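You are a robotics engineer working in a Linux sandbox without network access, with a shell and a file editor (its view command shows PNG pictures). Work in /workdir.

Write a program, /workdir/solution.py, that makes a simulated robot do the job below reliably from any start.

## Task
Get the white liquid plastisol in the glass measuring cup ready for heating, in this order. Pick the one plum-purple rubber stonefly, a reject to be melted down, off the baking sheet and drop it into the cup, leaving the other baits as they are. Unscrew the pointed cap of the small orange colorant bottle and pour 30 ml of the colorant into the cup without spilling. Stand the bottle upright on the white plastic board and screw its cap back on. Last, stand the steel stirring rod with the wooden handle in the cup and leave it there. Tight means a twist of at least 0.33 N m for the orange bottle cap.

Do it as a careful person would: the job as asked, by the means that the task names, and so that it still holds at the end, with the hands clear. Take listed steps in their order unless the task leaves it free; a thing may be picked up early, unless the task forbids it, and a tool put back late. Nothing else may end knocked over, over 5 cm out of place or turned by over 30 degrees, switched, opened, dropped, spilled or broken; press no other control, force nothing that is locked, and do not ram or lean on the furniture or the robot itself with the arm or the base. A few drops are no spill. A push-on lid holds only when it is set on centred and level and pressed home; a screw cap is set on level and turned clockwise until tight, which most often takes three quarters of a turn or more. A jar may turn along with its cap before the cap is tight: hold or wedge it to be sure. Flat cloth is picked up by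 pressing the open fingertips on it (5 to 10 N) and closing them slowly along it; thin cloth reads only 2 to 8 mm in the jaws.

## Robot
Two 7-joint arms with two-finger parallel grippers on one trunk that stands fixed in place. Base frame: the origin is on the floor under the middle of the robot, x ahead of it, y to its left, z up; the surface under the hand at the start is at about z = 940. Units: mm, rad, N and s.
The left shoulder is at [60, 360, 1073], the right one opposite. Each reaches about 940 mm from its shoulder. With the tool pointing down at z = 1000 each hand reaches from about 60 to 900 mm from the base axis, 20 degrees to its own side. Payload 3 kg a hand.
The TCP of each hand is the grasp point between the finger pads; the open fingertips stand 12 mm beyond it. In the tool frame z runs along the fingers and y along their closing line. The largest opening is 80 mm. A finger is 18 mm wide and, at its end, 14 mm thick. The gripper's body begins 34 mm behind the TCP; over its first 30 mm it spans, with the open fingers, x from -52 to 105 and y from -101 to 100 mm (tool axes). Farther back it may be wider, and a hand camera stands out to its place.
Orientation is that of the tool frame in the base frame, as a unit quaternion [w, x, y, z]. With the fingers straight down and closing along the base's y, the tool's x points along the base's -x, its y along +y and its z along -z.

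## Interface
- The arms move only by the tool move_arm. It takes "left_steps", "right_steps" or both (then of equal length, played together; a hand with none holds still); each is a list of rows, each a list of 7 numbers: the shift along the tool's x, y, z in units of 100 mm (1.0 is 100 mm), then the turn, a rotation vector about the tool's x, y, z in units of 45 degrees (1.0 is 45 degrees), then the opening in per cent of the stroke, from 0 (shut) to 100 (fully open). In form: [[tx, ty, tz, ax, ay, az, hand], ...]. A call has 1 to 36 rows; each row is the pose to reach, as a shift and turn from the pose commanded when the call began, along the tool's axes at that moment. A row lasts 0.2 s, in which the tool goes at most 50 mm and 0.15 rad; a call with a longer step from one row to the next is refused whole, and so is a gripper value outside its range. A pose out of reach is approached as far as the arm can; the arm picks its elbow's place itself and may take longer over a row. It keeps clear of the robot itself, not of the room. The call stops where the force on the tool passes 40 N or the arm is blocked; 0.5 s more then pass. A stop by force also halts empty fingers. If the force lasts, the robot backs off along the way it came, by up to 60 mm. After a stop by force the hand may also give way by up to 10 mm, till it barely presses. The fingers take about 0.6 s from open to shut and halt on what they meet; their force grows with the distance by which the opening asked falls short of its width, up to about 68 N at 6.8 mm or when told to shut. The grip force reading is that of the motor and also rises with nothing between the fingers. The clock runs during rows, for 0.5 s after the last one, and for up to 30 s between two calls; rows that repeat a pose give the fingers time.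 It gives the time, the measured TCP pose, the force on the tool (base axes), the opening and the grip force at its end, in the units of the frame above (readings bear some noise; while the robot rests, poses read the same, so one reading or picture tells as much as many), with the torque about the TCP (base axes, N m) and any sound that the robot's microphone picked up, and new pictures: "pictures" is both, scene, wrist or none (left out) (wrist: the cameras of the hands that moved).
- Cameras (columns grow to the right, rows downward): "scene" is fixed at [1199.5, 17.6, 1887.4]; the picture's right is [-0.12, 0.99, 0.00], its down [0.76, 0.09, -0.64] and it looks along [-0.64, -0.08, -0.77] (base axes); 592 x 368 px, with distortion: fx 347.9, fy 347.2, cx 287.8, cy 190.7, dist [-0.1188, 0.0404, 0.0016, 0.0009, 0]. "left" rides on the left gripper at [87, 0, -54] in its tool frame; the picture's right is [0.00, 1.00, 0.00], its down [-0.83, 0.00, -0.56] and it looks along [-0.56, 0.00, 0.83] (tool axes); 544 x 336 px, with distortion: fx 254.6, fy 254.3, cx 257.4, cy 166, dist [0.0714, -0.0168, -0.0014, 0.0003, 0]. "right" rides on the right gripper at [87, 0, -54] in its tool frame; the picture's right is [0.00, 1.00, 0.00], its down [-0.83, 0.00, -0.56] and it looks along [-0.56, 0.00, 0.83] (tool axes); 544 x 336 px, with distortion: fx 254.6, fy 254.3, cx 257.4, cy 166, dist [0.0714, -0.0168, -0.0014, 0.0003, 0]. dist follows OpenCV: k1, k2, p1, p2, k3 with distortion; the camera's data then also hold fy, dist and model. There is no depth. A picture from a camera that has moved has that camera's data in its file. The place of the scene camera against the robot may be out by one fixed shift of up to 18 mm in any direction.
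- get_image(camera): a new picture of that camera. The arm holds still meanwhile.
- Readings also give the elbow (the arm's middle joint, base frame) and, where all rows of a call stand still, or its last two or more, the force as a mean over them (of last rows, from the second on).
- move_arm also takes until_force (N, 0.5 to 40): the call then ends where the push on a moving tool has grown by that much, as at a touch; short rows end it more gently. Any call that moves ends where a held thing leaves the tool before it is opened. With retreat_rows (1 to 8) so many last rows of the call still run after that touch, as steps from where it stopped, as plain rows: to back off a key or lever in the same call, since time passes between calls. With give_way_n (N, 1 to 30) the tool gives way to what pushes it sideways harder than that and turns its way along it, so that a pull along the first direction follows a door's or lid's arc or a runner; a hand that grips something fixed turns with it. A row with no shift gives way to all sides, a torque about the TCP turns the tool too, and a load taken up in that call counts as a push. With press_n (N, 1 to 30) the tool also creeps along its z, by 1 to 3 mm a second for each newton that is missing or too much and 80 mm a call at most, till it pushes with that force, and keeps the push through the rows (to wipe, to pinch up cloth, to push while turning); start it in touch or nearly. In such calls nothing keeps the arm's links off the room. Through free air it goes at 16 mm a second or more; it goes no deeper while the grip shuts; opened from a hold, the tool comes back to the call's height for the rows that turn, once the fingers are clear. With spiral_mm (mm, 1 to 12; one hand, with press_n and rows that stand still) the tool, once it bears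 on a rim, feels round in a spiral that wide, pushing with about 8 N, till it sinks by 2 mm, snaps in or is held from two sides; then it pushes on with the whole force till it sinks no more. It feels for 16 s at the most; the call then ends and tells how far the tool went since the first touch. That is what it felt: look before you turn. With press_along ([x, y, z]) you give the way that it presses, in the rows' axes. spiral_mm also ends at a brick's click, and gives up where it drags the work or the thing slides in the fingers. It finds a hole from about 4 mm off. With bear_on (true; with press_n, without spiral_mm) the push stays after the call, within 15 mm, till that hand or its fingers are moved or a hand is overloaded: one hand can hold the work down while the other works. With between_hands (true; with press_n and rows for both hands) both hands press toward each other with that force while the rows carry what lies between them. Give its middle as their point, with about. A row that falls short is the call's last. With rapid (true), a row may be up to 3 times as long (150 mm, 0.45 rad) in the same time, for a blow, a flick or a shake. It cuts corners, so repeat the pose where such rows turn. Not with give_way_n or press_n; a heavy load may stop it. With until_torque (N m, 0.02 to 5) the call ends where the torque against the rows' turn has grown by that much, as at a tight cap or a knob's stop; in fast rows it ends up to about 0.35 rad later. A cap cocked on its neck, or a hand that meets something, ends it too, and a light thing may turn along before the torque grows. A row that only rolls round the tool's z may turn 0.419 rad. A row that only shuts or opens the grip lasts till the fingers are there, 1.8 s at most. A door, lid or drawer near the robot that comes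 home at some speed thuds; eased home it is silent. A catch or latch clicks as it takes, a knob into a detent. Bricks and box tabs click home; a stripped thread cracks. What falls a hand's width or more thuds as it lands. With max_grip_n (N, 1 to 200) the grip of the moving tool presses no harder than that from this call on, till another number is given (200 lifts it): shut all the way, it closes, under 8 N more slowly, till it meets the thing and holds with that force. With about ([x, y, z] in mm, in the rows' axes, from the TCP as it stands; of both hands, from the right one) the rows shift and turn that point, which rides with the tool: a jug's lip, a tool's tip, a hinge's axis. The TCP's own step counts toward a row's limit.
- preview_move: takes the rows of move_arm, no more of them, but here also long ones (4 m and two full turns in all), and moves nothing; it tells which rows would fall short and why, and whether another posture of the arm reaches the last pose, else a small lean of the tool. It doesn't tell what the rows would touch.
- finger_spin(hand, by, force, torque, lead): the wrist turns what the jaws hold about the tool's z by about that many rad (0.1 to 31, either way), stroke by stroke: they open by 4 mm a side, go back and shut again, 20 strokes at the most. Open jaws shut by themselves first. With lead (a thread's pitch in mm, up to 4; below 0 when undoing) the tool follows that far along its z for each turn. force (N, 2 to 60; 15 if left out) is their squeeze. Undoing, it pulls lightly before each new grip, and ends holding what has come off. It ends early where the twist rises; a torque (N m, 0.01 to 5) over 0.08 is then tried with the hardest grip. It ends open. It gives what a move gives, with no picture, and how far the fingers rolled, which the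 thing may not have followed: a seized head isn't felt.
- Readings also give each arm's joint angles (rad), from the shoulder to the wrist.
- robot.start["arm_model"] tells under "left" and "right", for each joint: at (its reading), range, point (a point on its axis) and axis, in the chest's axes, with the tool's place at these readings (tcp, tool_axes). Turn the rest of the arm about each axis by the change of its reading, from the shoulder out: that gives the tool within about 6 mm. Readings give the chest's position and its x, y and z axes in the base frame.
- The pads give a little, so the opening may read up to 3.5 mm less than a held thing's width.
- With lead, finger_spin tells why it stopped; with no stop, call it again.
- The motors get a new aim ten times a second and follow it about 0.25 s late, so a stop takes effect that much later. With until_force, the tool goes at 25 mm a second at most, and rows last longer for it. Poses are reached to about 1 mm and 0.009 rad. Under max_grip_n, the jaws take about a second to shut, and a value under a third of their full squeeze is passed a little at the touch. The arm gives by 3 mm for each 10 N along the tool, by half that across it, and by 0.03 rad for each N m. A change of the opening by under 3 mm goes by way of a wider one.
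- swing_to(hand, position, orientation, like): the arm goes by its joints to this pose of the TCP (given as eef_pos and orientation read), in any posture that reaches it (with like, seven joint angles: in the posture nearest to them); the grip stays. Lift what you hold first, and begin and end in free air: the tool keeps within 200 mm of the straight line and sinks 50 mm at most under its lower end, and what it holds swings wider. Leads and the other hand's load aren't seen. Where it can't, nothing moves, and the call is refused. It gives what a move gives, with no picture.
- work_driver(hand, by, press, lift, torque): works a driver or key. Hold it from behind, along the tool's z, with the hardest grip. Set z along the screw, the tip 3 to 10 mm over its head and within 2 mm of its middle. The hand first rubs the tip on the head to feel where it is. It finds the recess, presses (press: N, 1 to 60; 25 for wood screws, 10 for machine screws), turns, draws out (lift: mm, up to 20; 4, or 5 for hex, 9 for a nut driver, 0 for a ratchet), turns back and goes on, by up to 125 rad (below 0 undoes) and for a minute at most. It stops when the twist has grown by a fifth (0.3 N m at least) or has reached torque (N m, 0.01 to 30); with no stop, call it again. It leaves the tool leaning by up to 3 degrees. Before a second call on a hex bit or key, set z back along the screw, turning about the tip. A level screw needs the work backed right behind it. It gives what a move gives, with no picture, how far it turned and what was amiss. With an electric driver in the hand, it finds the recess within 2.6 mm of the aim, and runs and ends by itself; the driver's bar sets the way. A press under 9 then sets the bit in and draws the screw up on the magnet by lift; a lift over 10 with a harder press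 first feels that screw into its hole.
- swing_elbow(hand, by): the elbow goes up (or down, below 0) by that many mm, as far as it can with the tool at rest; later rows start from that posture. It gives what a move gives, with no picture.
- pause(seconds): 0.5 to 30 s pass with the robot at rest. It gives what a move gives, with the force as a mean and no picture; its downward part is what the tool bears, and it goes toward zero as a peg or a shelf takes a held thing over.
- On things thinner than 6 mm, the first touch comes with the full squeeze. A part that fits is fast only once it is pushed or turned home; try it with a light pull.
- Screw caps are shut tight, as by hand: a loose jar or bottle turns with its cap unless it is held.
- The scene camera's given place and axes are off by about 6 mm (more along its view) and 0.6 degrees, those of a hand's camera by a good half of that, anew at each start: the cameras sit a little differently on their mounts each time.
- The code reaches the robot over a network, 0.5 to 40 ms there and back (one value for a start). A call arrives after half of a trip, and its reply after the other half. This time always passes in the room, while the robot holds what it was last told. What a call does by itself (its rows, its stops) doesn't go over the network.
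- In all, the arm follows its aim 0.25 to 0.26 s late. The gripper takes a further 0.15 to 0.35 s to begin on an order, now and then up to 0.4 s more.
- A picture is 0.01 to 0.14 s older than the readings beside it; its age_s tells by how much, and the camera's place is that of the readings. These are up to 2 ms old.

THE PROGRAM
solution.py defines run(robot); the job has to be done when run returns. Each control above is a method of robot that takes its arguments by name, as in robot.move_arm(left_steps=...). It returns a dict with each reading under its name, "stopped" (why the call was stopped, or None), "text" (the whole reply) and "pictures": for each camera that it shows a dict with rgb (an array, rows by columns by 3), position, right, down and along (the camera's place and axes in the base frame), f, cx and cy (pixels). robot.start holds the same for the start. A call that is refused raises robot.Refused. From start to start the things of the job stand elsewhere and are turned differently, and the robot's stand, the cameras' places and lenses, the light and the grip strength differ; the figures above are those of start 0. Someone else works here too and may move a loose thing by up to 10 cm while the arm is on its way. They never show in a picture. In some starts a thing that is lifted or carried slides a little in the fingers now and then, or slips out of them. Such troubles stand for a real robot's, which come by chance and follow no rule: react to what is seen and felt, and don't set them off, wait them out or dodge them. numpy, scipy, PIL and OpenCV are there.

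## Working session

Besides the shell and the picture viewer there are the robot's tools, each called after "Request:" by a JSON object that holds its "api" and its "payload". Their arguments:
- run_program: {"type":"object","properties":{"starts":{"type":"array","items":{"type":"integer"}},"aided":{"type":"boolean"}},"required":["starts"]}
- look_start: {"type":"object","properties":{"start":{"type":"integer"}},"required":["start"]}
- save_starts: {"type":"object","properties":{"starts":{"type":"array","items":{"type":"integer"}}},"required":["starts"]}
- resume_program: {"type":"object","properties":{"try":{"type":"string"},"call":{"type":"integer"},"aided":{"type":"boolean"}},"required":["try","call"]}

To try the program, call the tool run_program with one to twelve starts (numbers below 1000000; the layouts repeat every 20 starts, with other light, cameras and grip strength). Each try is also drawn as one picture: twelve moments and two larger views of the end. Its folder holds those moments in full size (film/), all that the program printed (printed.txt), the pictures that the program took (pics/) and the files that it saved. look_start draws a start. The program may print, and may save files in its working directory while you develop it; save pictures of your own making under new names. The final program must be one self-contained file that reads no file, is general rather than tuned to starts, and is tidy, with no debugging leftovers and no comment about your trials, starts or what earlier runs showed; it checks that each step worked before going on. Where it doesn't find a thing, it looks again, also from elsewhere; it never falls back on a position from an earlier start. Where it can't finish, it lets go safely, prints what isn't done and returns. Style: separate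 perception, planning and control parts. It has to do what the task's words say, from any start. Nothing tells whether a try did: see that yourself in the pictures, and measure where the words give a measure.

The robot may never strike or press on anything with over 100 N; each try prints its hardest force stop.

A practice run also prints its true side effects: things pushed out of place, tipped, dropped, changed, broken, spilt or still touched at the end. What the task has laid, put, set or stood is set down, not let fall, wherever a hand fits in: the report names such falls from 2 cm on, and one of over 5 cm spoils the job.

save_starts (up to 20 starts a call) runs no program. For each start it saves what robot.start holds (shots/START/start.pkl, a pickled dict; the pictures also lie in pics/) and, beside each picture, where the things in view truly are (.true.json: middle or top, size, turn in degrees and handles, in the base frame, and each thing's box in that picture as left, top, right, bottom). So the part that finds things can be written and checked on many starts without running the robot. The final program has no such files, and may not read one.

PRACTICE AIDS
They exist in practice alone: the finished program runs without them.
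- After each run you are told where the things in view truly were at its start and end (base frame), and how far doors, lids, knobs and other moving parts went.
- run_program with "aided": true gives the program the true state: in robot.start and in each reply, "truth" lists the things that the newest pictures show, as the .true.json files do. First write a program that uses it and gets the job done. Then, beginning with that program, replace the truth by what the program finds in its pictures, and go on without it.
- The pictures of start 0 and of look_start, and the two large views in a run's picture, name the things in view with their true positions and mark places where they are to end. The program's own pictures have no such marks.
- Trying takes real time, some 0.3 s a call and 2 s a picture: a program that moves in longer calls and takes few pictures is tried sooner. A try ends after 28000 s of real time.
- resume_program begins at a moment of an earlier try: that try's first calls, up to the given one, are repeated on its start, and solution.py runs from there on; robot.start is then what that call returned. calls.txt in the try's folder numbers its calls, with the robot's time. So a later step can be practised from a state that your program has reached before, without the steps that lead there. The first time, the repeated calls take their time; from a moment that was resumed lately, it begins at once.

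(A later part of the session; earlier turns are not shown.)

```bash
cd /workdir && cat src/p1_see.py
```

```text
# ======================================== Perception ========================================

class View:
    """A picture of a hand camera with its geometry and its colour measures."""

    def __init__(self, picture, finger_gap, mount_error):
        u, _, v = np.linalg.svd(np.column_stack([picture["right"], picture["down"], picture["along"]]))
        self.given_place = np.array(picture["position"], float), u @ v
        self.correct(mount_error)
        self.matrix = np.array([[picture["f"], 0, picture["cx"]], [0, picture["fy"], picture["cy"]], [0, 0, 1.0]])
        self.distortion = np.array(picture["dist"], float)
        rgb = cv2.GaussianBlur(np.asarray(picture["rgb"], np.float32), (0, 0), 0.6)
        self.rgb = rgb / self._colour_cast(rgb)
        self.fingers = self._finger_mask(finger_gap)
        red, green, blue = np.moveaxis(self.rgb, 2, 0)
        top = self.rgb.max(axis=2)
        self.light = np.log(self.rgb.mean(axis=2) + 8)
        self.white = np.log(self.rgb.min(axis=2) + 8)
        self.saturation = (top - self.rgb.min(axis=2)) / (top + 6)
        self.redness = (red - green) / (red + 6)
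        self.blueness = (blue - green) / (top + 6)

    def correct(self, mount_error):
        """Allow for the shift and turn of the camera on its mount, both in the camera's axes."""
        origin, axes = self.given_place
        self.origin, self.axes = origin + axes @ mount_error[:3], axes @ turned(mount_error[3:])

    @staticmethod
    def _colour_cast(rgb):
        top, low = rgb.max(axis=2), rgb.min(axis=2)
        grey = rgb[(low > 0.72 * top) & (top > 40) & (top < 245)]
        if len(grey) < 2000:
            return np.ones(3, np.float32)
        return np.median(grey / grey.mean(axis=1, keepdims=True), axis=0)

    def _finger_mask(self, gap):
        mask = np.zeros(self.rgb.shape[:2], np.uint8)
        for side in (-1, 1):
            sections = [[(x, side * (gap / 2 + y), z) for x in (-13, 13) for y in span]
                        for z, span in ((14, (-4, 19)), (-12, (-4, 21)), (-30, (0, 30)), (-45, (4, 32)))]
            for near, far in zip(sections, sections[1:]):
                corners = self._pixels((np.array(near + far) - CAMERA_IN_TOOL) @ CAMERA_AXES_IN_TOOL)
                cv2.fillConvexPoly(mask, cv2.convexHull(corners.astype(np.int32)), 1)
        return mask.astype(bool)

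    def _pixels(self, local):
        depth = np.maximum(local[..., 2], 1e-3)
        x, y = local[..., 0] / depth, local[..., 1] / depth
        k1, k2, p1, p2 = self.distortion[:4]
        r2 = np.minimum(x * x + y * y, 2.5)
        gain = 1 + k1 * r2 + k2 * r2 * r2
        xd = x * gain + 2 * p1 * x * y + p2 * (r2 + 2 * x * x)
        yd = y * gain + 2 * p2 * x * y + p1 * (r2 + 2 * y * y)
        pixels = np.stack([xd, yd], axis=-1) * np.diag(self.matrix)[:2] + self.matrix[:2, 2]
        return np.where((x * x + y * y < 6)[..., None], pixels, -1000.0)

    def project(self, points):
        return self._pixels((np.asarray(points, float) - self.origin) @ self.axes)

    def rays(self, pixels):
        flat = cv2.undistortPoints(np.asarray(pixels, float).reshape(-1, 1, 2), self.matrix, self.distortion)
        rays = np.c_[flat.reshape(-1, 2), np.ones(len(flat))] @ self.axes.T
        return rays / np.linalg.norm(rays, axis=1, keepdims=True)

    def on_level(self, pixels, z):
        rays = self.rays(pixels)
        return self.origin + rays * ((z - self.origin[2]) / np.minimum(rays[:, 2:], -1e-3))

    def sample(self, measure, points):
        """The measure at a 2-D array of points in space; NaN where they are not seen."""
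        pixels = self.project(points).astype(np.float32)
        image = np.where(self.fingers, np.nan, measure).astype(np.float32)
        return cv2.remap(image, pixels[..., 0], pixels[..., 1], cv2.INTER_LINEAR,
                         borderMode=cv2.BORDER_CONSTANT, borderValue=np.nan)

    def middle(self, z):
        """The point on the level z that the camera looks at."""
        return self.on_level([self.matrix[:2, 2]], z)[0]


def find_mount_error(views):
    """How a camera sits on its mount, from features that several of its views share; None if they are too few."""
    sift, features = cv2.SIFT_create(contrastThreshold=0.008, enable_precise_upscale=True), []
    for view in views:
        grey = np.clip(view.rgb.mean(axis=2), 0, 255).astype(np.uint8)
        features.append(sift.detectAndCompute(grey, (~view.fingers).astype(np.uint8)))
    pairs = []
    for (a, (points_a, looks_a)), (b, (points_b, looks_b)) in combinations(zip(views, features), 2):
        matches = [best for best, second in cv2.BFMatcher().knnMatch(looks_a, looks_b, k=2)
                   if best.distance < 0.8 * second.distance]
        if matches:
            pairs.append((a, np.array([points_a[m.queryIdx].pt for m in matches]),
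                          b, np.array([points_b[m.trainIdx].pt for m in matches])))

    def meet(error):
        """For each match: by how much its rays miss each other (about pixels), their meeting's height, their angle."""
        for view in views:
            view.correct(error)
        found = []
        for a, pixels_a, b, pixels_b in pairs:
            ray_a, ray_b, base = a.rays(pixels_a), b.rays(pixels_b), b.origin - a.origin
            normal = np.cross(ray_a, ray_b)
            sine = np.linalg.norm(normal, axis=1) + 1e-9
            distance = np.sum(np.cross(base, ray_b) * normal, axis=1) / sine ** 2
            found.append([normal @ base / sine / np.maximum(distance, 150) * a.matrix[0, 0],
                          a.origin[2] + distance * ray_a[:, 2] - TABLE_Z, sine])
        return np.concatenate(found, axis=1)

    error = np.zeros(6)
    wood = np.concatenate([a.saturation[tuple(pixels.astype(int).T[::-1])] > 0.3 for a, pixels, _, _ in pairs])
    for miss_limit, height_limit, softness in ((20.0, 0.0, 3.0), (4.0, 8.0, 1.0), (2.0, 5.0, 0.6), (1.5, 4.0, 0.4)):
        miss, height, sine = meet(error)
        kept = (np.abs(miss) < miss_limit) & (np.abs(height) < 1000) & (sine > 0.08)
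        levels = np.arange(-50.0, 50.0)
        table = levels[np.exp(-((height[kept & wood] - levels[:, None]) / 4) ** 2).sum(axis=1).argmax()]
        on_table = kept & wood & (np.abs(height - table) < height_limit)

        def residuals(values):
            miss, height, sine = meet(values)
            return np.r_[miss[kept], 0.6 * (height * sine)[on_table], 0.3 * values / ([4.0] * 3 + [0.007] * 3)]

        error = least_squares(residuals, error, loss="cauchy", f_scale=softness, x_scale=[1] * 3 + [0.003] * 3).x
    meet(error)
    DEBUG(kept.sum(), on_table.sum())
    return error if kept.sum() >= 40 and on_table.sum() >= 10 else None


def level_grid(centre, reach, step, yaw=0.0):
    """A square of points round centre; the second index runs along yaw."""
    ticks = np.arange(-round(reach / step), round(reach / step) + 1) * step
    return centre + ticks[None, :, None] * heading(yaw) + ticks[:, None, None] * heading(yaw + np.pi / 2)


def evidence(contrast, full):
    """A contrast as a number from 0 (none, or not seen) to 1 (full)."""
    return np.clip(np.nan_to_num(contrast) / full, 0, 1)


def ring_score(view, measure, centre, reach, step, radii, contrast):
    """For each point of the grid, the mean over the circle of contrast(measure at each of radii)."""
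    margin, size = int(max(radii) / step) + 2, 2 * round(reach / step) + 1
    plan = view.sample(measure, level_grid(centre, (size // 2 + margin) * step, step))
    angles = np.linspace(0, 2 * np.pi, 60, endpoint=False)
    total = np.zeros((size, size))
    for angle in angles:
        corners = [np.round(margin + radius / step * heading(angle)).astype(int) for radius in radii]
        total += contrast(*[plan[j:j + size, i:i + size] for i, j, _ in corners])
    return total / len(angles)


def best_on_grid(score, centre, reach):
    """Coarse-to-fine search for the greatest score(centre, reach, step): (point, its score)."""
    for step in (2.0, 0.5):
        scores = ndimage.gaussian_filter(score(centre, reach, step), 1.0 / step)
        index = np.unravel_index(scores.argmax(), scores.shape)
        centre, reach = level_grid(centre, reach, step)[index], 5.0
    return centre, float(scores[index])


def find_cup(view, near=None, reach=400.0):
    """The cup's axis by its dark rim and its pale liquid: (point on the table, score up to 2)."""
    def score(centre, half, step):
        rim = ring_score(view, view.light, at_height(centre, TABLE_Z + CUP_HEIGHT), half, step,
                         CUP_RIM_RADIUS + np.array([-6, 0, 5]),
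                         lambda inner, ring, outer: evidence(np.minimum(inner, outer) - ring, 0.4))
        liquid = ring_score(view, view.white, at_height(centre, TABLE_Z + LIQUID_HEIGHT), half, step,
                            LIQUID_RADIUS + np.array([-6, 6]), lambda inner, outer: evidence(inner - outer, 0.5))
        return rim + liquid

    return best_on_grid(score, at_height(view.middle(TABLE_Z) if near is None else near, TABLE_Z), reach)


def find_cup_handle(view, axis):
    """The bearing of the cup's handle, which lies opposite the spout, in a view from above."""
    rim = at_height(axis, TABLE_Z + CUP_HEIGHT)
    angles = deg(np.arange(0, 360, 2.0))

    def light(offsets, radii, drop=0.0):
        around = angles[:, None] + offsets
        return view.sample(view.light, rim + np.stack(
            [radii * np.cos(around), radii * np.sin(around), np.full(around.shape, -drop)], axis=-1))

    def dark_line(offsets, radii, width):
        sides = np.minimum(light(offsets, radii - width), light(offsets, radii + width))
        return evidence(sides - light(offsets, radii), 0.3).mean(axis=1)

    lip = deg(np.arange(-14, 15, 2.0))
    lip_radii = 64.5 - 7.5 * (np.abs(lip) / deg(14)) ** 1.4
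    spout = np.max([dark_line(lip + np.pi, lip_radii + shift, 2.0) for shift in (-1, 0, 1)], axis=0)
    spout -= dark_line(lip + np.pi, np.full(len(lip), CUP_RIM_RADIUS), 5.5)
    radii = np.arange(60.0, 92.0, 2.0)
    strips = np.array([light(offset / radii, radii, 10.0) for offset in np.arange(-6.0, 6.1, 1.5)])
    handle = evidence(np.abs(np.diff(strips, axis=0)), 0.2).mean(axis=(0, 2))
    return float(angles[ndimage.gaussian_filter1d(spout + handle, 1.5, mode="wrap").argmax()])


def find_tub(view):
    """The axis of the bait tub by the white ring of its lid, or None."""
    def score(centre, half, step):
        return ring_score(view, view.white, centre, half, step, (40, 52, 63),
                          lambda inner, ring, outer: evidence(ring - np.maximum(inner, outer), 0.3))

    axis, quality = best_on_grid(score, view.middle(TABLE_Z + TUB_HEIGHT), 300.0)
    return at_height(axis, TABLE_Z) if quality > 0.45 else None


@dataclass
class Lying:
    """A thing that lies flat: a point of it and the direction in which it points."""
    point: np.ndarray
    yaw: float


def find_board(view):
    """The middle and the long direction of the white board, or None if it is not wholly in view."""
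    step = 2.0
    grid = level_grid(view.middle(TABLE_Z + BOARD_HEIGHT), 450.0, step)
    white = view.sample(view.white, grid)
    bright = (white > np.nanpercentile(white, 96) - 0.35) & (view.sample(view.saturation, grid) < 0.2)
    labels, count = ndimage.label(ndimage.binary_opening(bright, iterations=3))
    for label in range(1, count + 1):
        points = grid[labels == label][:, :2].astype(np.float32)
        centre, sides, angle = cv2.minAreaRect(points)
        if abs(min(sides) - BOARD_WIDTH) < 20 and 260 < max(sides) < 420 and len(points) * step ** 2 > 50000:
            return Lying(at_height(points.mean(axis=0), TABLE_Z + BOARD_HEIGHT),
                         deg(angle + (90 if sides[1] > sides[0] else 0)))
    return None


def find_fly(view, cup=None):
    """The thick part and the direction of the plum stonefly, or None. The cup's red print is left out."""
    plum = (view.redness > 0.3) & (view.blueness > 0.03) & (view.rgb[..., 0] > 1.15 * view.rgb[..., 2]) & ~view.fingers
    if cup is not None:
        outline = view.project([cup + 62 * heading(a) + z * UP for a in np.arange(0, 6.3, 0.3) for z in (0, CUP_HEIGHT)])
        outline = outline[outline[:, 0] > -1000]
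        if len(outline) > 2:
            plum &= cv2.fillConvexPoly(np.zeros(plum.shape, np.uint8), cv2.convexHull(outline.astype(np.int32)), 1) == 0
    labels, count = ndimage.label(ndimage.binary_dilation(plum, iterations=2))
    best, most = None, 0.0
    for label in range(1, count + 1):
        pixels = np.argwhere(plum & (labels == label))[:, ::-1]
        if len(pixels) < 10:
            continue
        points = view.on_level(pixels, TABLE_Z + FLY_HEIGHT)
        centre = points.mean(axis=0)
        spreads, directions = np.linalg.eigh(np.cov(points[:, :2].T))
        area = len(pixels) * (np.linalg.norm(centre - view.origin) / view.matrix[0, 0]) ** 2
        strength = area * view.blueness[pixels[:, 1], pixels[:, 0]].mean()
        if 3.5 < np.sqrt(spreads[1]) < 18 and 40 < area < 600 and strength > most:
            best, most = Lying(centre, bearing(directions[:, 1])), strength
    return best


def find_clutter(view, fly):
    """Points of other small things that lie round the fly."""
    grid = level_grid(fly.point, 60.0, 1.0, fly.yaw)
    light = view.sample(view.light, grid)
    seen = np.isfinite(light)
    light = np.where(seen, light, np.nanmedian(light))
    odd = np.abs(light - ndimage.median_filter(light, 21)) > 0.25
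    odd = ndimage.binary_opening(odd & ndimage.binary_erosion(seen, iterations=4))
    odd[60 - 11:60 + 12, 60 - 30:60 + 31] = False
    return grid[odd][::4]


def find_free_table(view):
    """A function that tells for points how far the bare wood of the table reaches round them."""
    step, centre = 4.0, view.middle(TABLE_Z)
    grid = level_grid(centre, 400.0, step)
    redness = view.sample(view.redness, grid)
    wood = (view.sample(view.saturation, grid) > 0.22) & (redness > 0.07) & (redness < 0.42)
    reach = ndimage.distance_transform_edt(np.pad(ndimage.binary_closing(wood), 1))[1:-1, 1:-1] * step
    return lambda points: ndimage.map_coordinates(reach, [(points[..., k] - grid[0, 0, k]) / step for k in (1, 0)], order=1)


def find_rod(view, near=None, reach=300.0):
    """The joint of steel and handle and the direction of the steel's tip: (Lying, score up to 3)."""
    def search(centre, half, step, yaws):
        def run(image, start, end):
            """Mean of the image from start to end (mm) along the rod."""
            return np.roll(ndimage.uniform_filter1d(image, round((end - start) / step), axis=1),
                           -round((start + end) / 2 / step), axis=1)

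        def beside(image, offset):
            return np.roll(image, -round(offset / step), axis=0)

        best, margin = (None, -np.inf), round(ROD_STEEL / step)
        for yaw in yaws:
            grid = level_grid(centre, half + ROD_STEEL, step, yaw)
            colour, light = view.sample(view.saturation, grid), view.sample(view.light, grid)
            core = (beside(colour, -3) + colour + beside(colour, 3)) / 3
            steel = evidence(np.minimum(beside(colour, -10), beside(colour, 10)) - core, 0.35)
            edges = sum(np.abs(beside(image, 2) - beside(image, -2)) for image in (light, 1.5 * colour))
            edges = ndimage.maximum_filter1d(evidence(edges, 0.25), round(4 / step) + 1, axis=0)
            handle = (beside(edges, -9) + beside(edges, 9)) / 2 * evidence(core - 0.1, 0.15)
            joint = evidence(run(np.nan_to_num(core), -8, -1) - run(np.nan_to_num(core, nan=1), 1, 8), 0.5)
            score = 1.5 * run(steel, 0, ROD_STEEL) + run(handle, -ROD_HANDLE, 0) + 0.5 * joint
            score, grid = (array[margin:-margin, margin:-margin] for array in (score, grid))
            index = np.unravel_index(ndimage.gaussian_filter(score, 1.0).argmax(), score.shape)
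            if score[index] > best[1]:
                best = Lying(grid[index], float(yaw)), float(score[index])
        return best

    level = TABLE_Z + ROD_AXIS_HEIGHT + 3
    rod, _ = search(at_height(view.middle(level) if near is None else near, level), reach, 2.5, deg(np.arange(-180, 180, 4)))
    return search(rod.point, 12.0, 1.0, rod.yaw + deg(np.arange(-4, 4.1, 0.5)))


class Solid:
    """A solid of revolution, given by (radius, height) corners, that can be fitted to its outline in a picture."""
    STEP, MARGIN = 0.25, 30.0

    def __init__(self, corners):
        self.corners = np.array(corners, float)
        self.low, self.high = self.corners[0, 1], self.corners[-1, 1]
        mirrored = np.vstack([self.corners, self.corners[::-1] * [-1, 1]]).astype(np.float32)
        radii = np.arange(0, self.corners[:, 0].max() + self.MARGIN, self.STEP)
        heights = np.arange(self.low - self.MARGIN, self.high + self.MARGIN, self.STEP)
        self.distances = np.array([[-cv2.pointPolygonTest(mirrored, (r, h), True) for h in heights] for r in radii])

    def miss(self, origin, rays, base, axis):
        """How far each ray passes outside the solid (below 0: how deep inside)."""
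        start = origin - base
        rise = rays @ axis
        nearest = (rise * (start @ axis) - rays @ start) / np.maximum(1 - rise ** 2, 0.02)
        along = nearest[:, None] + np.linspace(-14, 14, 57) / np.sqrt(np.maximum(1 - rise ** 2, 0.02))[:, None]
        points = start + along[..., None] * rays[:, None]
        heights = points @ axis
        radii = np.linalg.norm(points - heights[..., None] * axis, axis=2)
        cells = [radii / self.STEP, (heights - self.low + self.MARGIN) / self.STEP]
        return ndimage.map_coordinates(self.distances, cells, order=1, mode="nearest").min(axis=1)

    def outline(self, view, base, axis):
        """Pixels of the outline that the solid has in the view, and their outward normals."""
        across = np.linalg.svd(axis[None])[2][1:]
        circle = np.array([heading(a)[:2] for a in np.linspace(0, 2 * np.pi, 48)]) @ across
        rings = view.project(base + self.corners[:, 1, None, None] * axis + self.corners[:, 0, None, None] * circle)
        mask = np.zeros(2 * np.array(view.light.shape), np.uint8)
        for pair in zip(rings, rings[1:]):
            points = np.vstack(pair)
            points = points[points[:, 0] > -1000]
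            if len(points) > 2:
                cv2.fillConvexPoly(mask, cv2.convexHull(np.round(2 * points).astype(np.int32)), 1)
        contours = cv2.findContours(mask, cv2.RETR_EXTERNAL, cv2.CHAIN_APPROX_NONE)[0]
        if not contours:
            return np.zeros((0, 2)), np.zeros((0, 2))
        pixels = ndimage.gaussian_filter1d(max(contours, key=len)[:, 0] / 2.0, 3, axis=0, mode="wrap")
        normals = (np.roll(pixels, -2, axis=0) - np.roll(pixels, 2, axis=0)) @ [[0, 1], [-1, 0]]
        inside = ((pixels > 3) & (pixels < np.array(view.light.shape[::-1]) - 4)).all(axis=1)
        return pixels[inside][::4], (normals / (np.linalg.norm(normals, axis=1, keepdims=True) + 1e-9))[inside][::4]

    def fit(self, view, pose, spread, searches=(14, 6, 3)):
        """Fit the values of pose(values) -> (base, axis), expected within about spread of 0.

        Returns the base, the axis and the share of the outline that agrees with the picture.
        """
        values, share = np.zeros(len(spread)), 0.0
        for search in searches:
            pixels, normals = self.outline(view, *pose(values))
            rays = edge_rays(view, pixels, normals, search)
            if len(rays) < 15:
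                return *pose(values), 0.0
            scale = view.matrix[0, 0] / np.linalg.norm(pose(values)[0] + self.high * 0.8 * pose(values)[1] - view.origin)
            fit = least_squares(lambda v: np.r_[scale * self.miss(view.origin, rays, *pose(v)), 0.5 * v / spread],
                                values, loss="cauchy", f_scale=search / 6, x_scale=spread, max_nfev=15)
            values, share = fit.x, np.sum(np.abs(fit.fun[:len(rays)]) < 1.2) / len(pixels)
        DEBUG(view, rays, fit.fun[:len(rays)], self.outline(view, *pose(values))[0])
        return *pose(values), share


def bottle_colour(view):
    """How much each pixel looks like the bottle's orange or its label's green, from 0 to 1."""
    orange = evidence(view.redness - 0.3, 0.22) * evidence(view.saturation - 0.45, 0.2)
    green = evidence(0.08 - view.redness, 0.15) * evidence(view.saturation - 0.3, 0.2)
    return np.maximum(orange, green)


def edge_rays(view, pixels, normals, search):
    """Rays through the places, within search pixels along the normals, where the bottle's colour ends."""
    offsets = np.arange(-search - 2, search + 2.01, 0.25)
    lines = (pixels[:, None] + offsets[:, None] * normals[:, None]).astype(np.float32)
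    if not len(lines):
        return np.zeros((0, 3))

    def slope(image):
        values = cv2.remap(image.astype(np.float32), lines[..., 0], lines[..., 1], cv2.INTER_LINEAR,
                           borderMode=cv2.BORDER_REPLICATE)
        return ndimage.gaussian_filter1d(values, 3, axis=1, order=1)

    fall = -slope(bottle_colour(view))
    near_fall = np.abs(offsets - offsets[fall.argmax(axis=1), None]) <= 1.5
    edges = lines[np.arange(len(lines)), (np.linalg.norm(slope(view.rgb), axis=2) * near_fall).argmax(axis=1)]
    edges = edges[fall.max(axis=1) > 0.03]
    return view.rays(edges) if len(edges) else np.zeros((0, 3))


CLOSED_BOTTLE = Solid(BODY_OUTLINE + [(MOUTH_RADIUS, 118)] + CAP_OUTLINE)
OPEN_BOTTLE = Solid(BODY_OUTLINE + NECK_OUTLINE)
CAP = Solid(CAP_OUTLINE)


def find_bottle(view, near=None, reach=350.0):
    """The base of the capped bottle where it stands upright on the table, or None."""
    colour = bottle_colour(view)

    def score(centre, half, step):
        slices = [(8, 20), (25, 20), (100, 18), (108, 12), (125, 11), (140, 3), (152, 2)]
        return np.mean([ndimage.uniform_filter(np.nan_to_num(view.sample(colour, level_grid(centre + z * UP, half, step)), nan=0.4),
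                                               max(1, round(1.7 * radius / step))) for z, radius in slices], axis=0)

    guess, quality = best_on_grid(score, at_height(view.middle(TABLE_Z) if near is None else near, TABLE_Z), reach)
    base, _, share = CLOSED_BOTTLE.fit(view, lambda v: (guess + [v[0], v[1], 0], UP), [10.0, 10.0], (6, 3))
    DEBUG('q %.2f %.2f' % (quality, share))
    return base if quality > 0.65 and share > 0.3 else None


def find_in_fingers(view, solid, tool_position, tool_axes, base, axis):
    """The pose (base, axis, share) of a held solid in the tool's axes, near the given one.

    Between the pads it can slide along them and turn about their closing line.
    """
    def pose(values):
        turn = turned([0, values[2], 0])
        return tool_position + tool_axes @ (turn @ base + [values[0], values[3], values[1]]), tool_axes @ turn @ axis

    found_base, found_axis, share = max((solid.fit(view, pose, [8.0, 8.0, 0.1, 3.0], searches)
                                         for searches in ((14, 6, 3, 3), (30, 14, 6, 3))), key=lambda fit: fit[2])
    return (found_base - tool_position) @ tool_axes, found_axis @ tool_axes, share


def find_standing_bottle(view, near):
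    """The base of the open bottle where it stands upright close before the camera, or None."""
    base, _, share = max((OPEN_BOTTLE.fit(view, lambda v: (near + v, UP), [6.0, 6.0, 3.0], searches)
                          for searches in ((12, 6, 3), (36, 18, 6, 3))), key=lambda fit: fit[2])
    return base if share > 0.35 else None
```

```bash
cd /workdir && cat src/p2_plan.py src/p3_hand.py
```

```text
# ========================================= Planning =========================================

TRAVEL_Z = TABLE_Z + 195.0      # a hand that points down clears all things from this height on
BODY_GRIP, CAP_GRIP = 57.0, 131.0       # where the bottle is held, above its base


@dataclass
class Pose:
    """A pose of the TCP. At yaw 0 and tilt 0 the fingers point down and close along y; tilt raises the camera."""
    position: np.ndarray
    yaw: float
    tilt: float = 0.0

    @property
    def axes(self):
        return turned([0, 0, self.yaw]) @ np.diag([-1.0, 1.0, -1.0]) @ turned([0, self.tilt, 0])

    @classmethod
    def placing(cls, in_tool, point, yaw, tilt):
        """The pose that brings a point which rides with the tool to the given point."""
        return cls(point - cls(point, yaw, tilt).axes @ in_tool, yaw, tilt)

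    def point(self, in_tool):
        return self.position + np.asarray(in_tool, float) @ self.axes.T

    def moved(self, shift):
        return Pose(self.position + shift, self.yaw, self.tilt)

    def at(self, z):
        return Pose(at_height(self.position, z), self.yaw, self.tilt)

    def towards(self, other, share):
        return Pose(self.position + share * (other.position - self.position),
                    self.yaw + share * (other.yaw - self.yaw), self.tilt + share * (other.tilt - self.tilt))


def camera_pose(place, yaw, tilt):
    return Pose.placing(CAMERA_IN_TOOL, np.asarray(place, float), yaw, tilt)


class ArmModel:
    """Kinematics and rough shape of one arm."""

    def __init__(self, start, side):
        model, chest = start["arm_model"][side], np.array(start["chest position"], float)
        self.side, self.mirror = side, 1 if side == "left" else -1
        self.zero = np.array(model["at"], float)
        self.low, self.high = np.array(model["range"], float).T
        self.points, self.tcp = np.array(model["point"]) + chest, np.array(model["tcp"]) + chest
        self.directions = np.array(model["axis"]) / np.linalg.norm(model["axis"], axis=1, keepdims=True)
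        self.tool_axes = np.array(model["tool_axes"], float).T

    def outward(self, point):
        """The bearing of a point from the shoulder."""
        return bearing(point - self.points[0])

    def unwound(self, yaw, point):
        """The same yaw, by whole turns nearest to the middle of the wrist's range."""
        middle = self.outward(point) + self.mirror * (self.low[6] + self.high[6]) / 2
        return middle + wrap(yaw - middle)

    def chain(self, joints):
        """TCP, tool axes, and a point and the direction of each joint's axis."""
        turn, shift, points, directions = np.eye(3), np.zeros(3), [], []
        for point, direction, angle in zip(self.points, self.directions, joints - self.zero):
            points.append(turn @ point + shift)
            directions.append(turn @ direction)
            step = cv2.Rodrigues(directions[-1] * angle)[0]
            turn, shift = step @ turn, step @ (shift - points[-1]) + points[-1]
        return turn @ self.tcp + shift, turn @ self.tool_axes, np.array(points), np.array(directions)

    def solve(self, pose, joints=None, margin=0.08):
        """Joint angles for the pose, near the given ones or else with the elbow up; None if out of reach."""
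        if joints is None:
            outward = self.outward(pose.position)
            joints = [-self.mirror * outward, 0.3, 0.0, 1.6, 0.0, 1.4, self.mirror * (pose.yaw - outward)]
        joints, axes = np.clip(joints, self.low + margin, self.high - margin), pose.axes
        for _ in range(40):
            tcp, tool_axes, points, directions = self.chain(joints)
            error = np.r_[(pose.position - tcp) / 300, cv2.Rodrigues(axes @ tool_axes.T)[0].ravel()]
            if np.abs(error).max() < 1e-3:
                return joints
            jacobian = np.vstack([np.cross(directions, tcp - points).T / 300, directions.T])
            step = jacobian.T @ np.linalg.solve(jacobian @ jacobian.T + 1e-3 * np.eye(6), error)
            joints = np.clip(joints + step * min(1.0, 0.4 / np.abs(step).max()), self.low + margin, self.high - margin)
        return None

    def reaches(self, poses, joints=None):
        """Whether the arm can pass through the poses one after the other."""
        for pose in poses:
            joints = self.solve(pose, joints)
            if joints is None:
                return False
        return True

    def link_balls(self, joints):
        """Balls (x, y, z, radius) that cover wrist and forearm."""
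        _, _, points, directions = self.chain(joints)
        wrist, side, back = points[4], -self.mirror * directions[5], self.mirror * directions[4]
        balls = [((wrist + points[6]) / 2, 50), (points[3], 75)]
        balls += [(wrist + out * side + length * back, radius) for out, length, radius in (
            (0, 0, 56), (80, 0, 56), (88, 55, 40), (80, 110, 36), (45, 165, 48), (0, 215, 58), (0, 270, 58), (0, 330, 60))]
        return np.array([[*centre, radius] for centre, radius in balls])


def hand_balls(pose, gap):
    """Balls (x, y, z, radius) that cover fingers, gripper body, camera and last link."""
    balls = [(0, side * (gap / 2 + y), z, radius) for side in (-1, 1) for y, z, radius in ((7, 4, 9), (9, -8, 11), (14, -22, 13))]
    balls += [(x, y, z, 16) for x in (-13, 13) for y in np.linspace(-86, 86, 11) for z in (-50, -68, -86)]
    balls += [(-33, 0, -54, 22), (87, 0, -58, 24), (55, 0, -75, 14), (0, -62, -122, 28), (0, 70, -112, 24)]
    balls += [(0, 0, z, 44) for z in (-135, -170, -205, -245)]
    balls = np.array(balls, float)
    return np.c_[pose.point(balls[:, :3]), balls[:, 3]]


def post(point, radius, height):
    """An obstacle: an upright cylinder on the table."""
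    return [point[0], point[1], radius, TABLE_Z + height]


def cup_posts(axis, handle):
    return [post(axis + distance * heading(handle), radius, CUP_HEIGHT)
            for distance, radius in ((0, 56), (-42, 24), (62, 10), (75, 10), (88, 10))]


def clearance(balls, posts):
    posts = np.array(posts, float).reshape(-1, 1, 4)
    beside = np.linalg.norm(balls[:, :2] - posts[..., :2], axis=2) - posts[..., 2]
    above = balls[:, 2] - posts[..., 3]
    gaps = np.hypot(np.maximum(beside, 0), np.maximum(above, 0)) + np.minimum(np.maximum(beside, above), 0)
    return float(np.min(gaps - balls[:, 3], initial=np.inf))


def plan_look_down(model, place, yaw):
    """Yaw and tilt, near the given yaw, with which the camera looks down from the place and the arm is not stretched."""
    def cost(way):
        joints = model.solve(camera_pose(place, *way))
        return np.inf if joints is None else abs(way[0] - yaw) - 6 * min(joints[3], 1.1) - 4 * way[1]

    yaws = model.outward(place) + model.mirror * deg(np.arange(-150, 91, 30))
    return min(product(yaws, deg([25, 10])), key=cost)


def plan_fly_grip(model, fly, gap, posts):
    """The pose for gripping the fly across its body that stays clearest of the obstacles, or None."""
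    options = []
    for flip, skew, tilt in product((0, np.pi), deg([0, -10, 10, -20, 20, -32, 32]), deg([0, 15, -15])):
        pose = Pose(at_height(fly.point, TABLE_Z + 17), model.unwound(fly.yaw + flip + skew, fly.point), tilt)
        room = clearance(hand_balls(pose, gap), posts)
        twist = abs(pose.yaw - model.outward(fly.point))
        options.append((min(room, 10) - 14 * abs(skew) - 20 * abs(tilt) - 0.5 * twist, room, pose))
    for _, room, pose in sorted(options, key=lambda option: -option[0]):
        if room > 0 and model.reaches([pose.at(TRAVEL_Z), pose]):
            return pose
    return None


@dataclass
class Stand:
    """Where on the board the bottle is stood: the left hand's level pose and its joint angles."""
    pose: Pose
    joints: np.ndarray

    @property
    def hand_side(self):
        """+1 or -1: the side to which the wrist is flipped, which it keeps while it holds the bottle."""
        return np.sign(self.joints[4])


def board_directions(left, board):
    """Along the board toward the left shoulder, and across it toward the baking sheet."""
    toward = heading(board.yaw) * np.sign(heading(board.yaw) @ (left.points[0] - board.point))
    return toward, np.cross(toward, UP)


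def stand_room(left, pose, joints, board, posts):
    """How far the left arm stays from the obstacles, the board and the sheet's rim when it holds the bottle there."""
    hand, links = hand_balls(pose, 80), left.link_balls(joints)
    low = np.vstack([hand[(hand[:, :3] - pose.position) @ pose.axes[:, 2] < -100], links])
    beside = np.maximum(BOARD_WIDTH / 2 + 5 - (low[:, :3] - board.point) @ board_directions(left, board)[1], 0)
    to_rim = np.hypot(beside, low[:, 2] - TABLE_Z - SHEET_RIM) - low[:, 3] - 3
    to_board = links[:, 2] - links[:, 3] - board.point[2]
    return min(clearance(np.vstack([hand, links]), posts), to_rim.min(), to_board.min())


def plan_stand(left, board, posts):
    """A place on the board and a posture in which the left hand holds the bottle there, clear of all else; or None."""
    toward, inward = board_directions(left, board)
    best, most = None, -np.inf
    for hand_side, along, across, swing in product((1, -1), (95, 60, 30), (-65, -35, 0, 35), deg(np.arange(10, 61, 5))):
        spot = board.point + along * toward + across * inward
        outward = left.outward(spot)
        pose = Pose(spot + BODY_GRIP * UP, outward + hand_side * (np.pi - swing), np.pi / 2)
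        if clearance(hand_balls(pose, 80), posts) < 0:
            continue
        joints = left.solve(pose, [-outward, 0.9, 0.0, 1.1, 2.4 * hand_side, 0.6, 0.5 * hand_side], 0.15)
        if joints is None or joints[3] < 0.75:
            continue
        room = stand_room(left, pose, joints, board, posts)
        worth = min(room, 35) + 25 * min(joints[3], 1.2) + 3 * hand_side - 0.08 * abs(across) + 0.02 * along
        if room > 0 and worth > most:
            best, most = Stand(pose, joints), worth
    return best


def plan_level_wait(left, hand_side):
    """A pose high over the table, and its joint angles, in which the left hand is already level."""
    place = np.array([640.0, 150.0, TABLE_Z + 330])
    pose = Pose(place, left.outward(place) + hand_side * deg(145), np.pi / 2)
    return pose, left.solve(pose, [-left.outward(place), 0.4, 0.0, 1.6, 2.4 * hand_side, 0.6, 0.5 * hand_side])


def pour_pose(cup, yaw, pitch, base, axis):
    """The pose that has the held bottle (base, axis in tool axes) tipped by pitch, its lip over the cup's middle."""
    tilt = np.pi / 2 - pitch + np.arctan2(axis[2], axis[0])
    lip = base + MOUTH_HEIGHT * axis + MOUTH_RADIUS * np.cross(axis, [0, 1, 0])
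    pose = Pose.placing(lip, cup, yaw, tilt)
    lowest = min(pose.point(base + height * axis)[2] for height in (0, 100)) - BOTTLE_RADIUS * np.sin(pitch)
    return pose.moved((TABLE_Z + CUP_HEIGHT + 20 - lowest) * UP)


@dataclass
class RodPlan:
    """Which hand takes the rod, how it grips it, and its yaw over the cup."""
    side: str
    grip: Pose
    yaw: float


def rod_pose(tip_in_tool, rod_in_tool, tip, yaw, lean):
    """The pose that has the held rod's tip at the given point, leaning away from the hand."""
    return Pose.placing(tip_in_tool, tip, yaw, np.pi / 2 - lean + np.arctan2(rod_in_tool[2], rod_in_tool[0]))


def rod_path(cup, yaw, tip_in_tool, rod_in_tool):
    """Poses of the held rod: high over the cup, just over it, deep in it, and leaning near the rim."""
    near = heading(yaw)
    return [rod_pose(tip_in_tool, rod_in_tool, cup + offset * near + height * UP, yaw, deg(lean)) for offset, height, lean in (
        (0, CUP_HEIGHT + 45, 25), (0, CUP_HEIGHT + 10, 15), (14, CUP_FLOOR + 30, 18), (24, CUP_FLOOR + 12, 31))]


def plan_rod(models, rod, gap, cup, handle, posts):
    """The clearest way to take the rod by its handle and bring it into the cup, or None."""
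    options = []
    for model, back, tilt in product(models, (42, 32, 52, 60, 22), deg([8, 0, 15, 22])):
        point = at_height(rod.point - back * heading(rod.yaw), TABLE_Z + 15)
        grip = Pose(point, model.unwound(rod.yaw, point), -tilt)
        room = min(clearance(hand_balls(grip.moved(lift * UP), gap), posts) for lift in (0, 25, 50, 75))
        worth = min(room, 15) - 0.15 * abs(back - 42) - 10 * abs(tilt - deg(8)) + 3 * model.mirror
        options.append((worth, room, model, grip))
    for _, room, model, grip in sorted(options, key=lambda option: -option[0]):
        if room < 0 or not model.reaches([grip.at(TRAVEL_Z), grip]):
            continue
        tip = (rod.point + ROD_STEEL * heading(rod.yaw) - grip.position) @ grip.axes
        for swing in deg([95, 80, 110, 60, 45]):
            yaw = model.outward(cup) + model.mirror * swing
            path = rod_path(cup, yaw, tip, -heading(rod.yaw) @ grip.axes)
            if abs(wrap(yaw - handle)) > deg(24) and model.reaches([Pose(path[0].position, yaw)] + path):
                return RodPlan(model.side, grip, yaw)
    return None


def plan_rod_shift(model, rod, gap, posts, free_table):
    """For a rod whose handle lies too near the cup: (grip on the steel, pose to lay it down, how it then lies), or None."""
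    def grip_on(lying, ahead, flip=0.0):
        point = at_height(lying.point + ahead * heading(lying.yaw), TABLE_Z + 15)
        return Pose(point, model.unwound(lying.yaw + flip, point))

    def room(pose):
        return clearance(hand_balls(pose, gap), posts)

    ahead, flip = max(product(range(20, 136, 15), (0.0, np.pi)),
                      key=lambda way: min(room(grip_on(rod, *way)), 15) - 0.02 * abs(way[0] - 60) - 0.1 * way[1])
    grip = grip_on(rod, ahead, flip)
    if room(grip) < 0:
        return None
    options = []
    for yaw in deg(np.arange(-180, 180, 20)):
        joints = level_grid(rod.point, 420.0, 20.0).reshape(-1, 3)
        line = np.arange(-ROD_HANDLE, ROD_STEEL + 1, 10.0)[:, None] * heading(yaw)
        margins = free_table(joints[:, None] + line).min(axis=1)
        for joint, margin in zip(joints[margins > 12], margins[margins > 12]):
            laid = Lying(joint, yaw)
            place = grip_on(laid, ahead, flip)
            least = min(margin, room(place), room(grip_on(laid, -42)))
            options.append((min(least, 30) - 3 * abs(place.yaw - grip.yaw) - 0.02 * apart(joint, rod.point), least, place, laid))
    for _, least, place, laid in sorted(options, key=lambda option: -option[0])[:40]:
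        if least > 5 and all(model.reaches([pose.at(TRAVEL_Z), pose]) for pose in (place, grip_on(laid, -42))):
            return grip, place, laid
    return None


# ========================================= Control ==========================================

ROW_TIME, WIDE_OPEN = 0.2, 80.0


class Setback(Exception):
    """Something did not go as planned."""


class Rig:
    """The robot and its newest readings."""

    def __init__(self, robot):
        self.robot, self.reading = robot, dict(robot.start)

    def call(self, control, **arguments):
        try:
            reply = getattr(self.robot, control)(**arguments)
        except self.robot.Refused as refusal:
            raise Setback(f"{control} was refused: {refusal}") from refusal
        self.reading.update(reply)
        return reply


class Hand:
    """One arm with its gripper and its camera."""

    def __init__(self, rig, side):
        self.rig, self.side = rig, side
        self.model = ArmModel(rig.reading, side)
        self.mount_error, self.opening, self.near_yaw = np.zeros(6), WIDE_OPEN, 0.0

    def read(self, name):
        return np.array(self.rig.reading[f"{self.side}_{name}"], float)

    @property
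    def gap(self):
        return float(self.read("finger_gap"))

    @property
    def position(self):
        return self.read("eef_pos")

    @property
    def axes(self):
        return Rotation.from_quat(np.roll(self.read("orientation"), -1)).as_matrix()

    @property
    def pose(self):
        axes = self.axes
        yaw = self.near_yaw + wrap(bearing(axes[:, 1]) - np.pi / 2 - self.near_yaw)
        return Pose(self.position, yaw, float(np.arctan2(axes[2, 0], -axes[2, 2])))

    def play(self, path, **options):
        """Play the poses, one a row. Returns why the robot stopped on the way, or None."""
        while path:
            position, axes, rows = self.position, self.axes, []
            for pose in path[:36]:
                turn = Rotation.from_matrix(axes.T @ pose.axes).as_rotvec()
                if np.linalg.norm(turn) > 2.0:
                    break
                rows.append(np.r_[(pose.position - position) @ axes / 100, turn / deg(45), 100 * self.opening / WIDE_OPEN].tolist())
            reply = self.rig.call("move_arm", **{f"{self.side}_steps": rows}, **options)
            self.near_yaw, path = path[len(rows) // 2].yaw, path[len(rows):]
            if reply["stopped"]:
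                return reply["stopped"]
        return None

    def line(self, poses, speed, turn_speed):
        path = [self.pose]
        for pose in poses:
            last = path[-1]
            time = max(np.linalg.norm(pose.position - last.position) / speed,
                       np.hypot(pose.yaw - last.yaw, pose.tilt - last.tilt) / turn_speed)
            count = int(time / ROW_TIME) + 1
            path += [last.towards(pose, (row + 1) / count) for row in range(count)]
        return path[1:] + path[-1:]

    def move(self, *poses, speed=210.0, turn_speed=0.6, slack=8.0):
        """Go through the poses on straight lines, ending within slack of the last."""
        stop = self.play(self.line(poses, speed, turn_speed))
        miss = np.linalg.norm(self.position - poses[-1].position)
        if stop or miss > slack:
            raise Setback(f"the {self.side} hand ended {miss:.0f} mm short ({stop or 'out of reach'})")

    def reach(self, *poses, **speeds):
        """Move, and then make up for the small miss that a long move leaves."""
        self.move(*poses, **speeds)
        for _ in range(3):
            if np.linalg.norm(self.position - poses[-1].position) > 0.7:
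                self.move(poses[-1])

    def swing(self, pose, joints):
        """Go by the joints to the pose, into the posture nearest to the given one."""
        orientation = np.roll(Rotation.from_matrix(pose.axes).as_quat(), 1)
        reply = self.rig.call("swing_to", hand=self.side, position=pose.position.tolist(),
                              orientation=orientation.tolist(), like=joints.tolist())
        self.near_yaw = pose.yaw
        if reply["stopped"]:
            raise Setback(f"the {self.side} arm was stopped ({reply['stopped']})")

    def feel(self, *poses, force=4.0, speed=20.0, turn_speed=0.2):
        """Go slowly through the poses till the hand touches something; returns whether it did."""
        stop = self.play(self.line(poses, speed, turn_speed), until_force=force)
        if stop and "force" not in stop:
            raise Setback(f"the {self.side} hand was stopped ({stop})")
        return bool(stop)

    def spiral(self, force, width):
        """Press along the fingers and feel round for a hole."""
        self.rig.call("move_arm", **{f"{self.side}_steps": [[0.0] * 6 + [100 * self.opening / WIDE_OPEN]] * 3},
                      press_n=force, spiral_mm=width)

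    def grip(self, opening, force=200.0):
        """Bring the fingers to the opening (0 shuts them on what is there); returns their gap."""
        self.opening = opening
        self.rig.call("move_arm", **{f"{self.side}_steps": [[0.0] * 6 + [100 * opening / WIDE_OPEN]]}, max_grip_n=force)
        return self.gap

    def release(self, opening):
        """Ease the grip and then open it in two steps, so that the pads do not flick what they held."""
        self.grip(min(self.grip(0.0, 4.0) + 6, opening))
        if opening > self.opening + 3:
            self.grip(opening)

    def spin(self, by, force, torque):
        """Turn a cap along its thread; returns the robot's account of it."""
        reply = self.rig.call("finger_spin", hand=self.side, by=by, force=force, torque=torque, lead=np.copysign(3.0, by))
        self.near_yaw = self.model.outward(self.position) + self.model.mirror * self.read("joint angles")[6]
        return reply["text"]

    def look(self):
        return View(self.rig.call("get_image", camera=self.side)["pictures"][self.side], self.gap, self.mount_error)

    def rise(self, z=TRAVEL_Z):
        if self.position[2] < z - 5:
            self.move(self.pose.at(z), speed=150.0, slack=8.0 + z - TRAVEL_Z)

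    def look_from(self, place, yaw, tilt):
        self.rise()
        self.move(camera_pose(place, yaw, tilt), slack=60.0)
        return self.look()

    def look_down(self, place):
        return self.look_from(place, *plan_look_down(self.model, place, self.pose.yaw))

    def park(self):
        """Take the arm out of the other's way, with its elbow up."""
        rest = Pose(np.array([450.0, self.model.mirror * 360.0, TABLE_Z + 330]), 0.0)
        if np.linalg.norm(self.position - rest.position) > 20:
            self.rise(TRAVEL_Z + 110)
            self.swing(rest, self.model.solve(rest))

    def weigh(self, seconds):
        """The weight that the hand bears, as a mean over that time."""
        pauses = int(np.ceil(seconds / 30))
        return -np.mean([self.rig.call("pause", seconds=seconds / pauses)[f"{self.side}_mean force"][2] for _ in range(pauses)])
```

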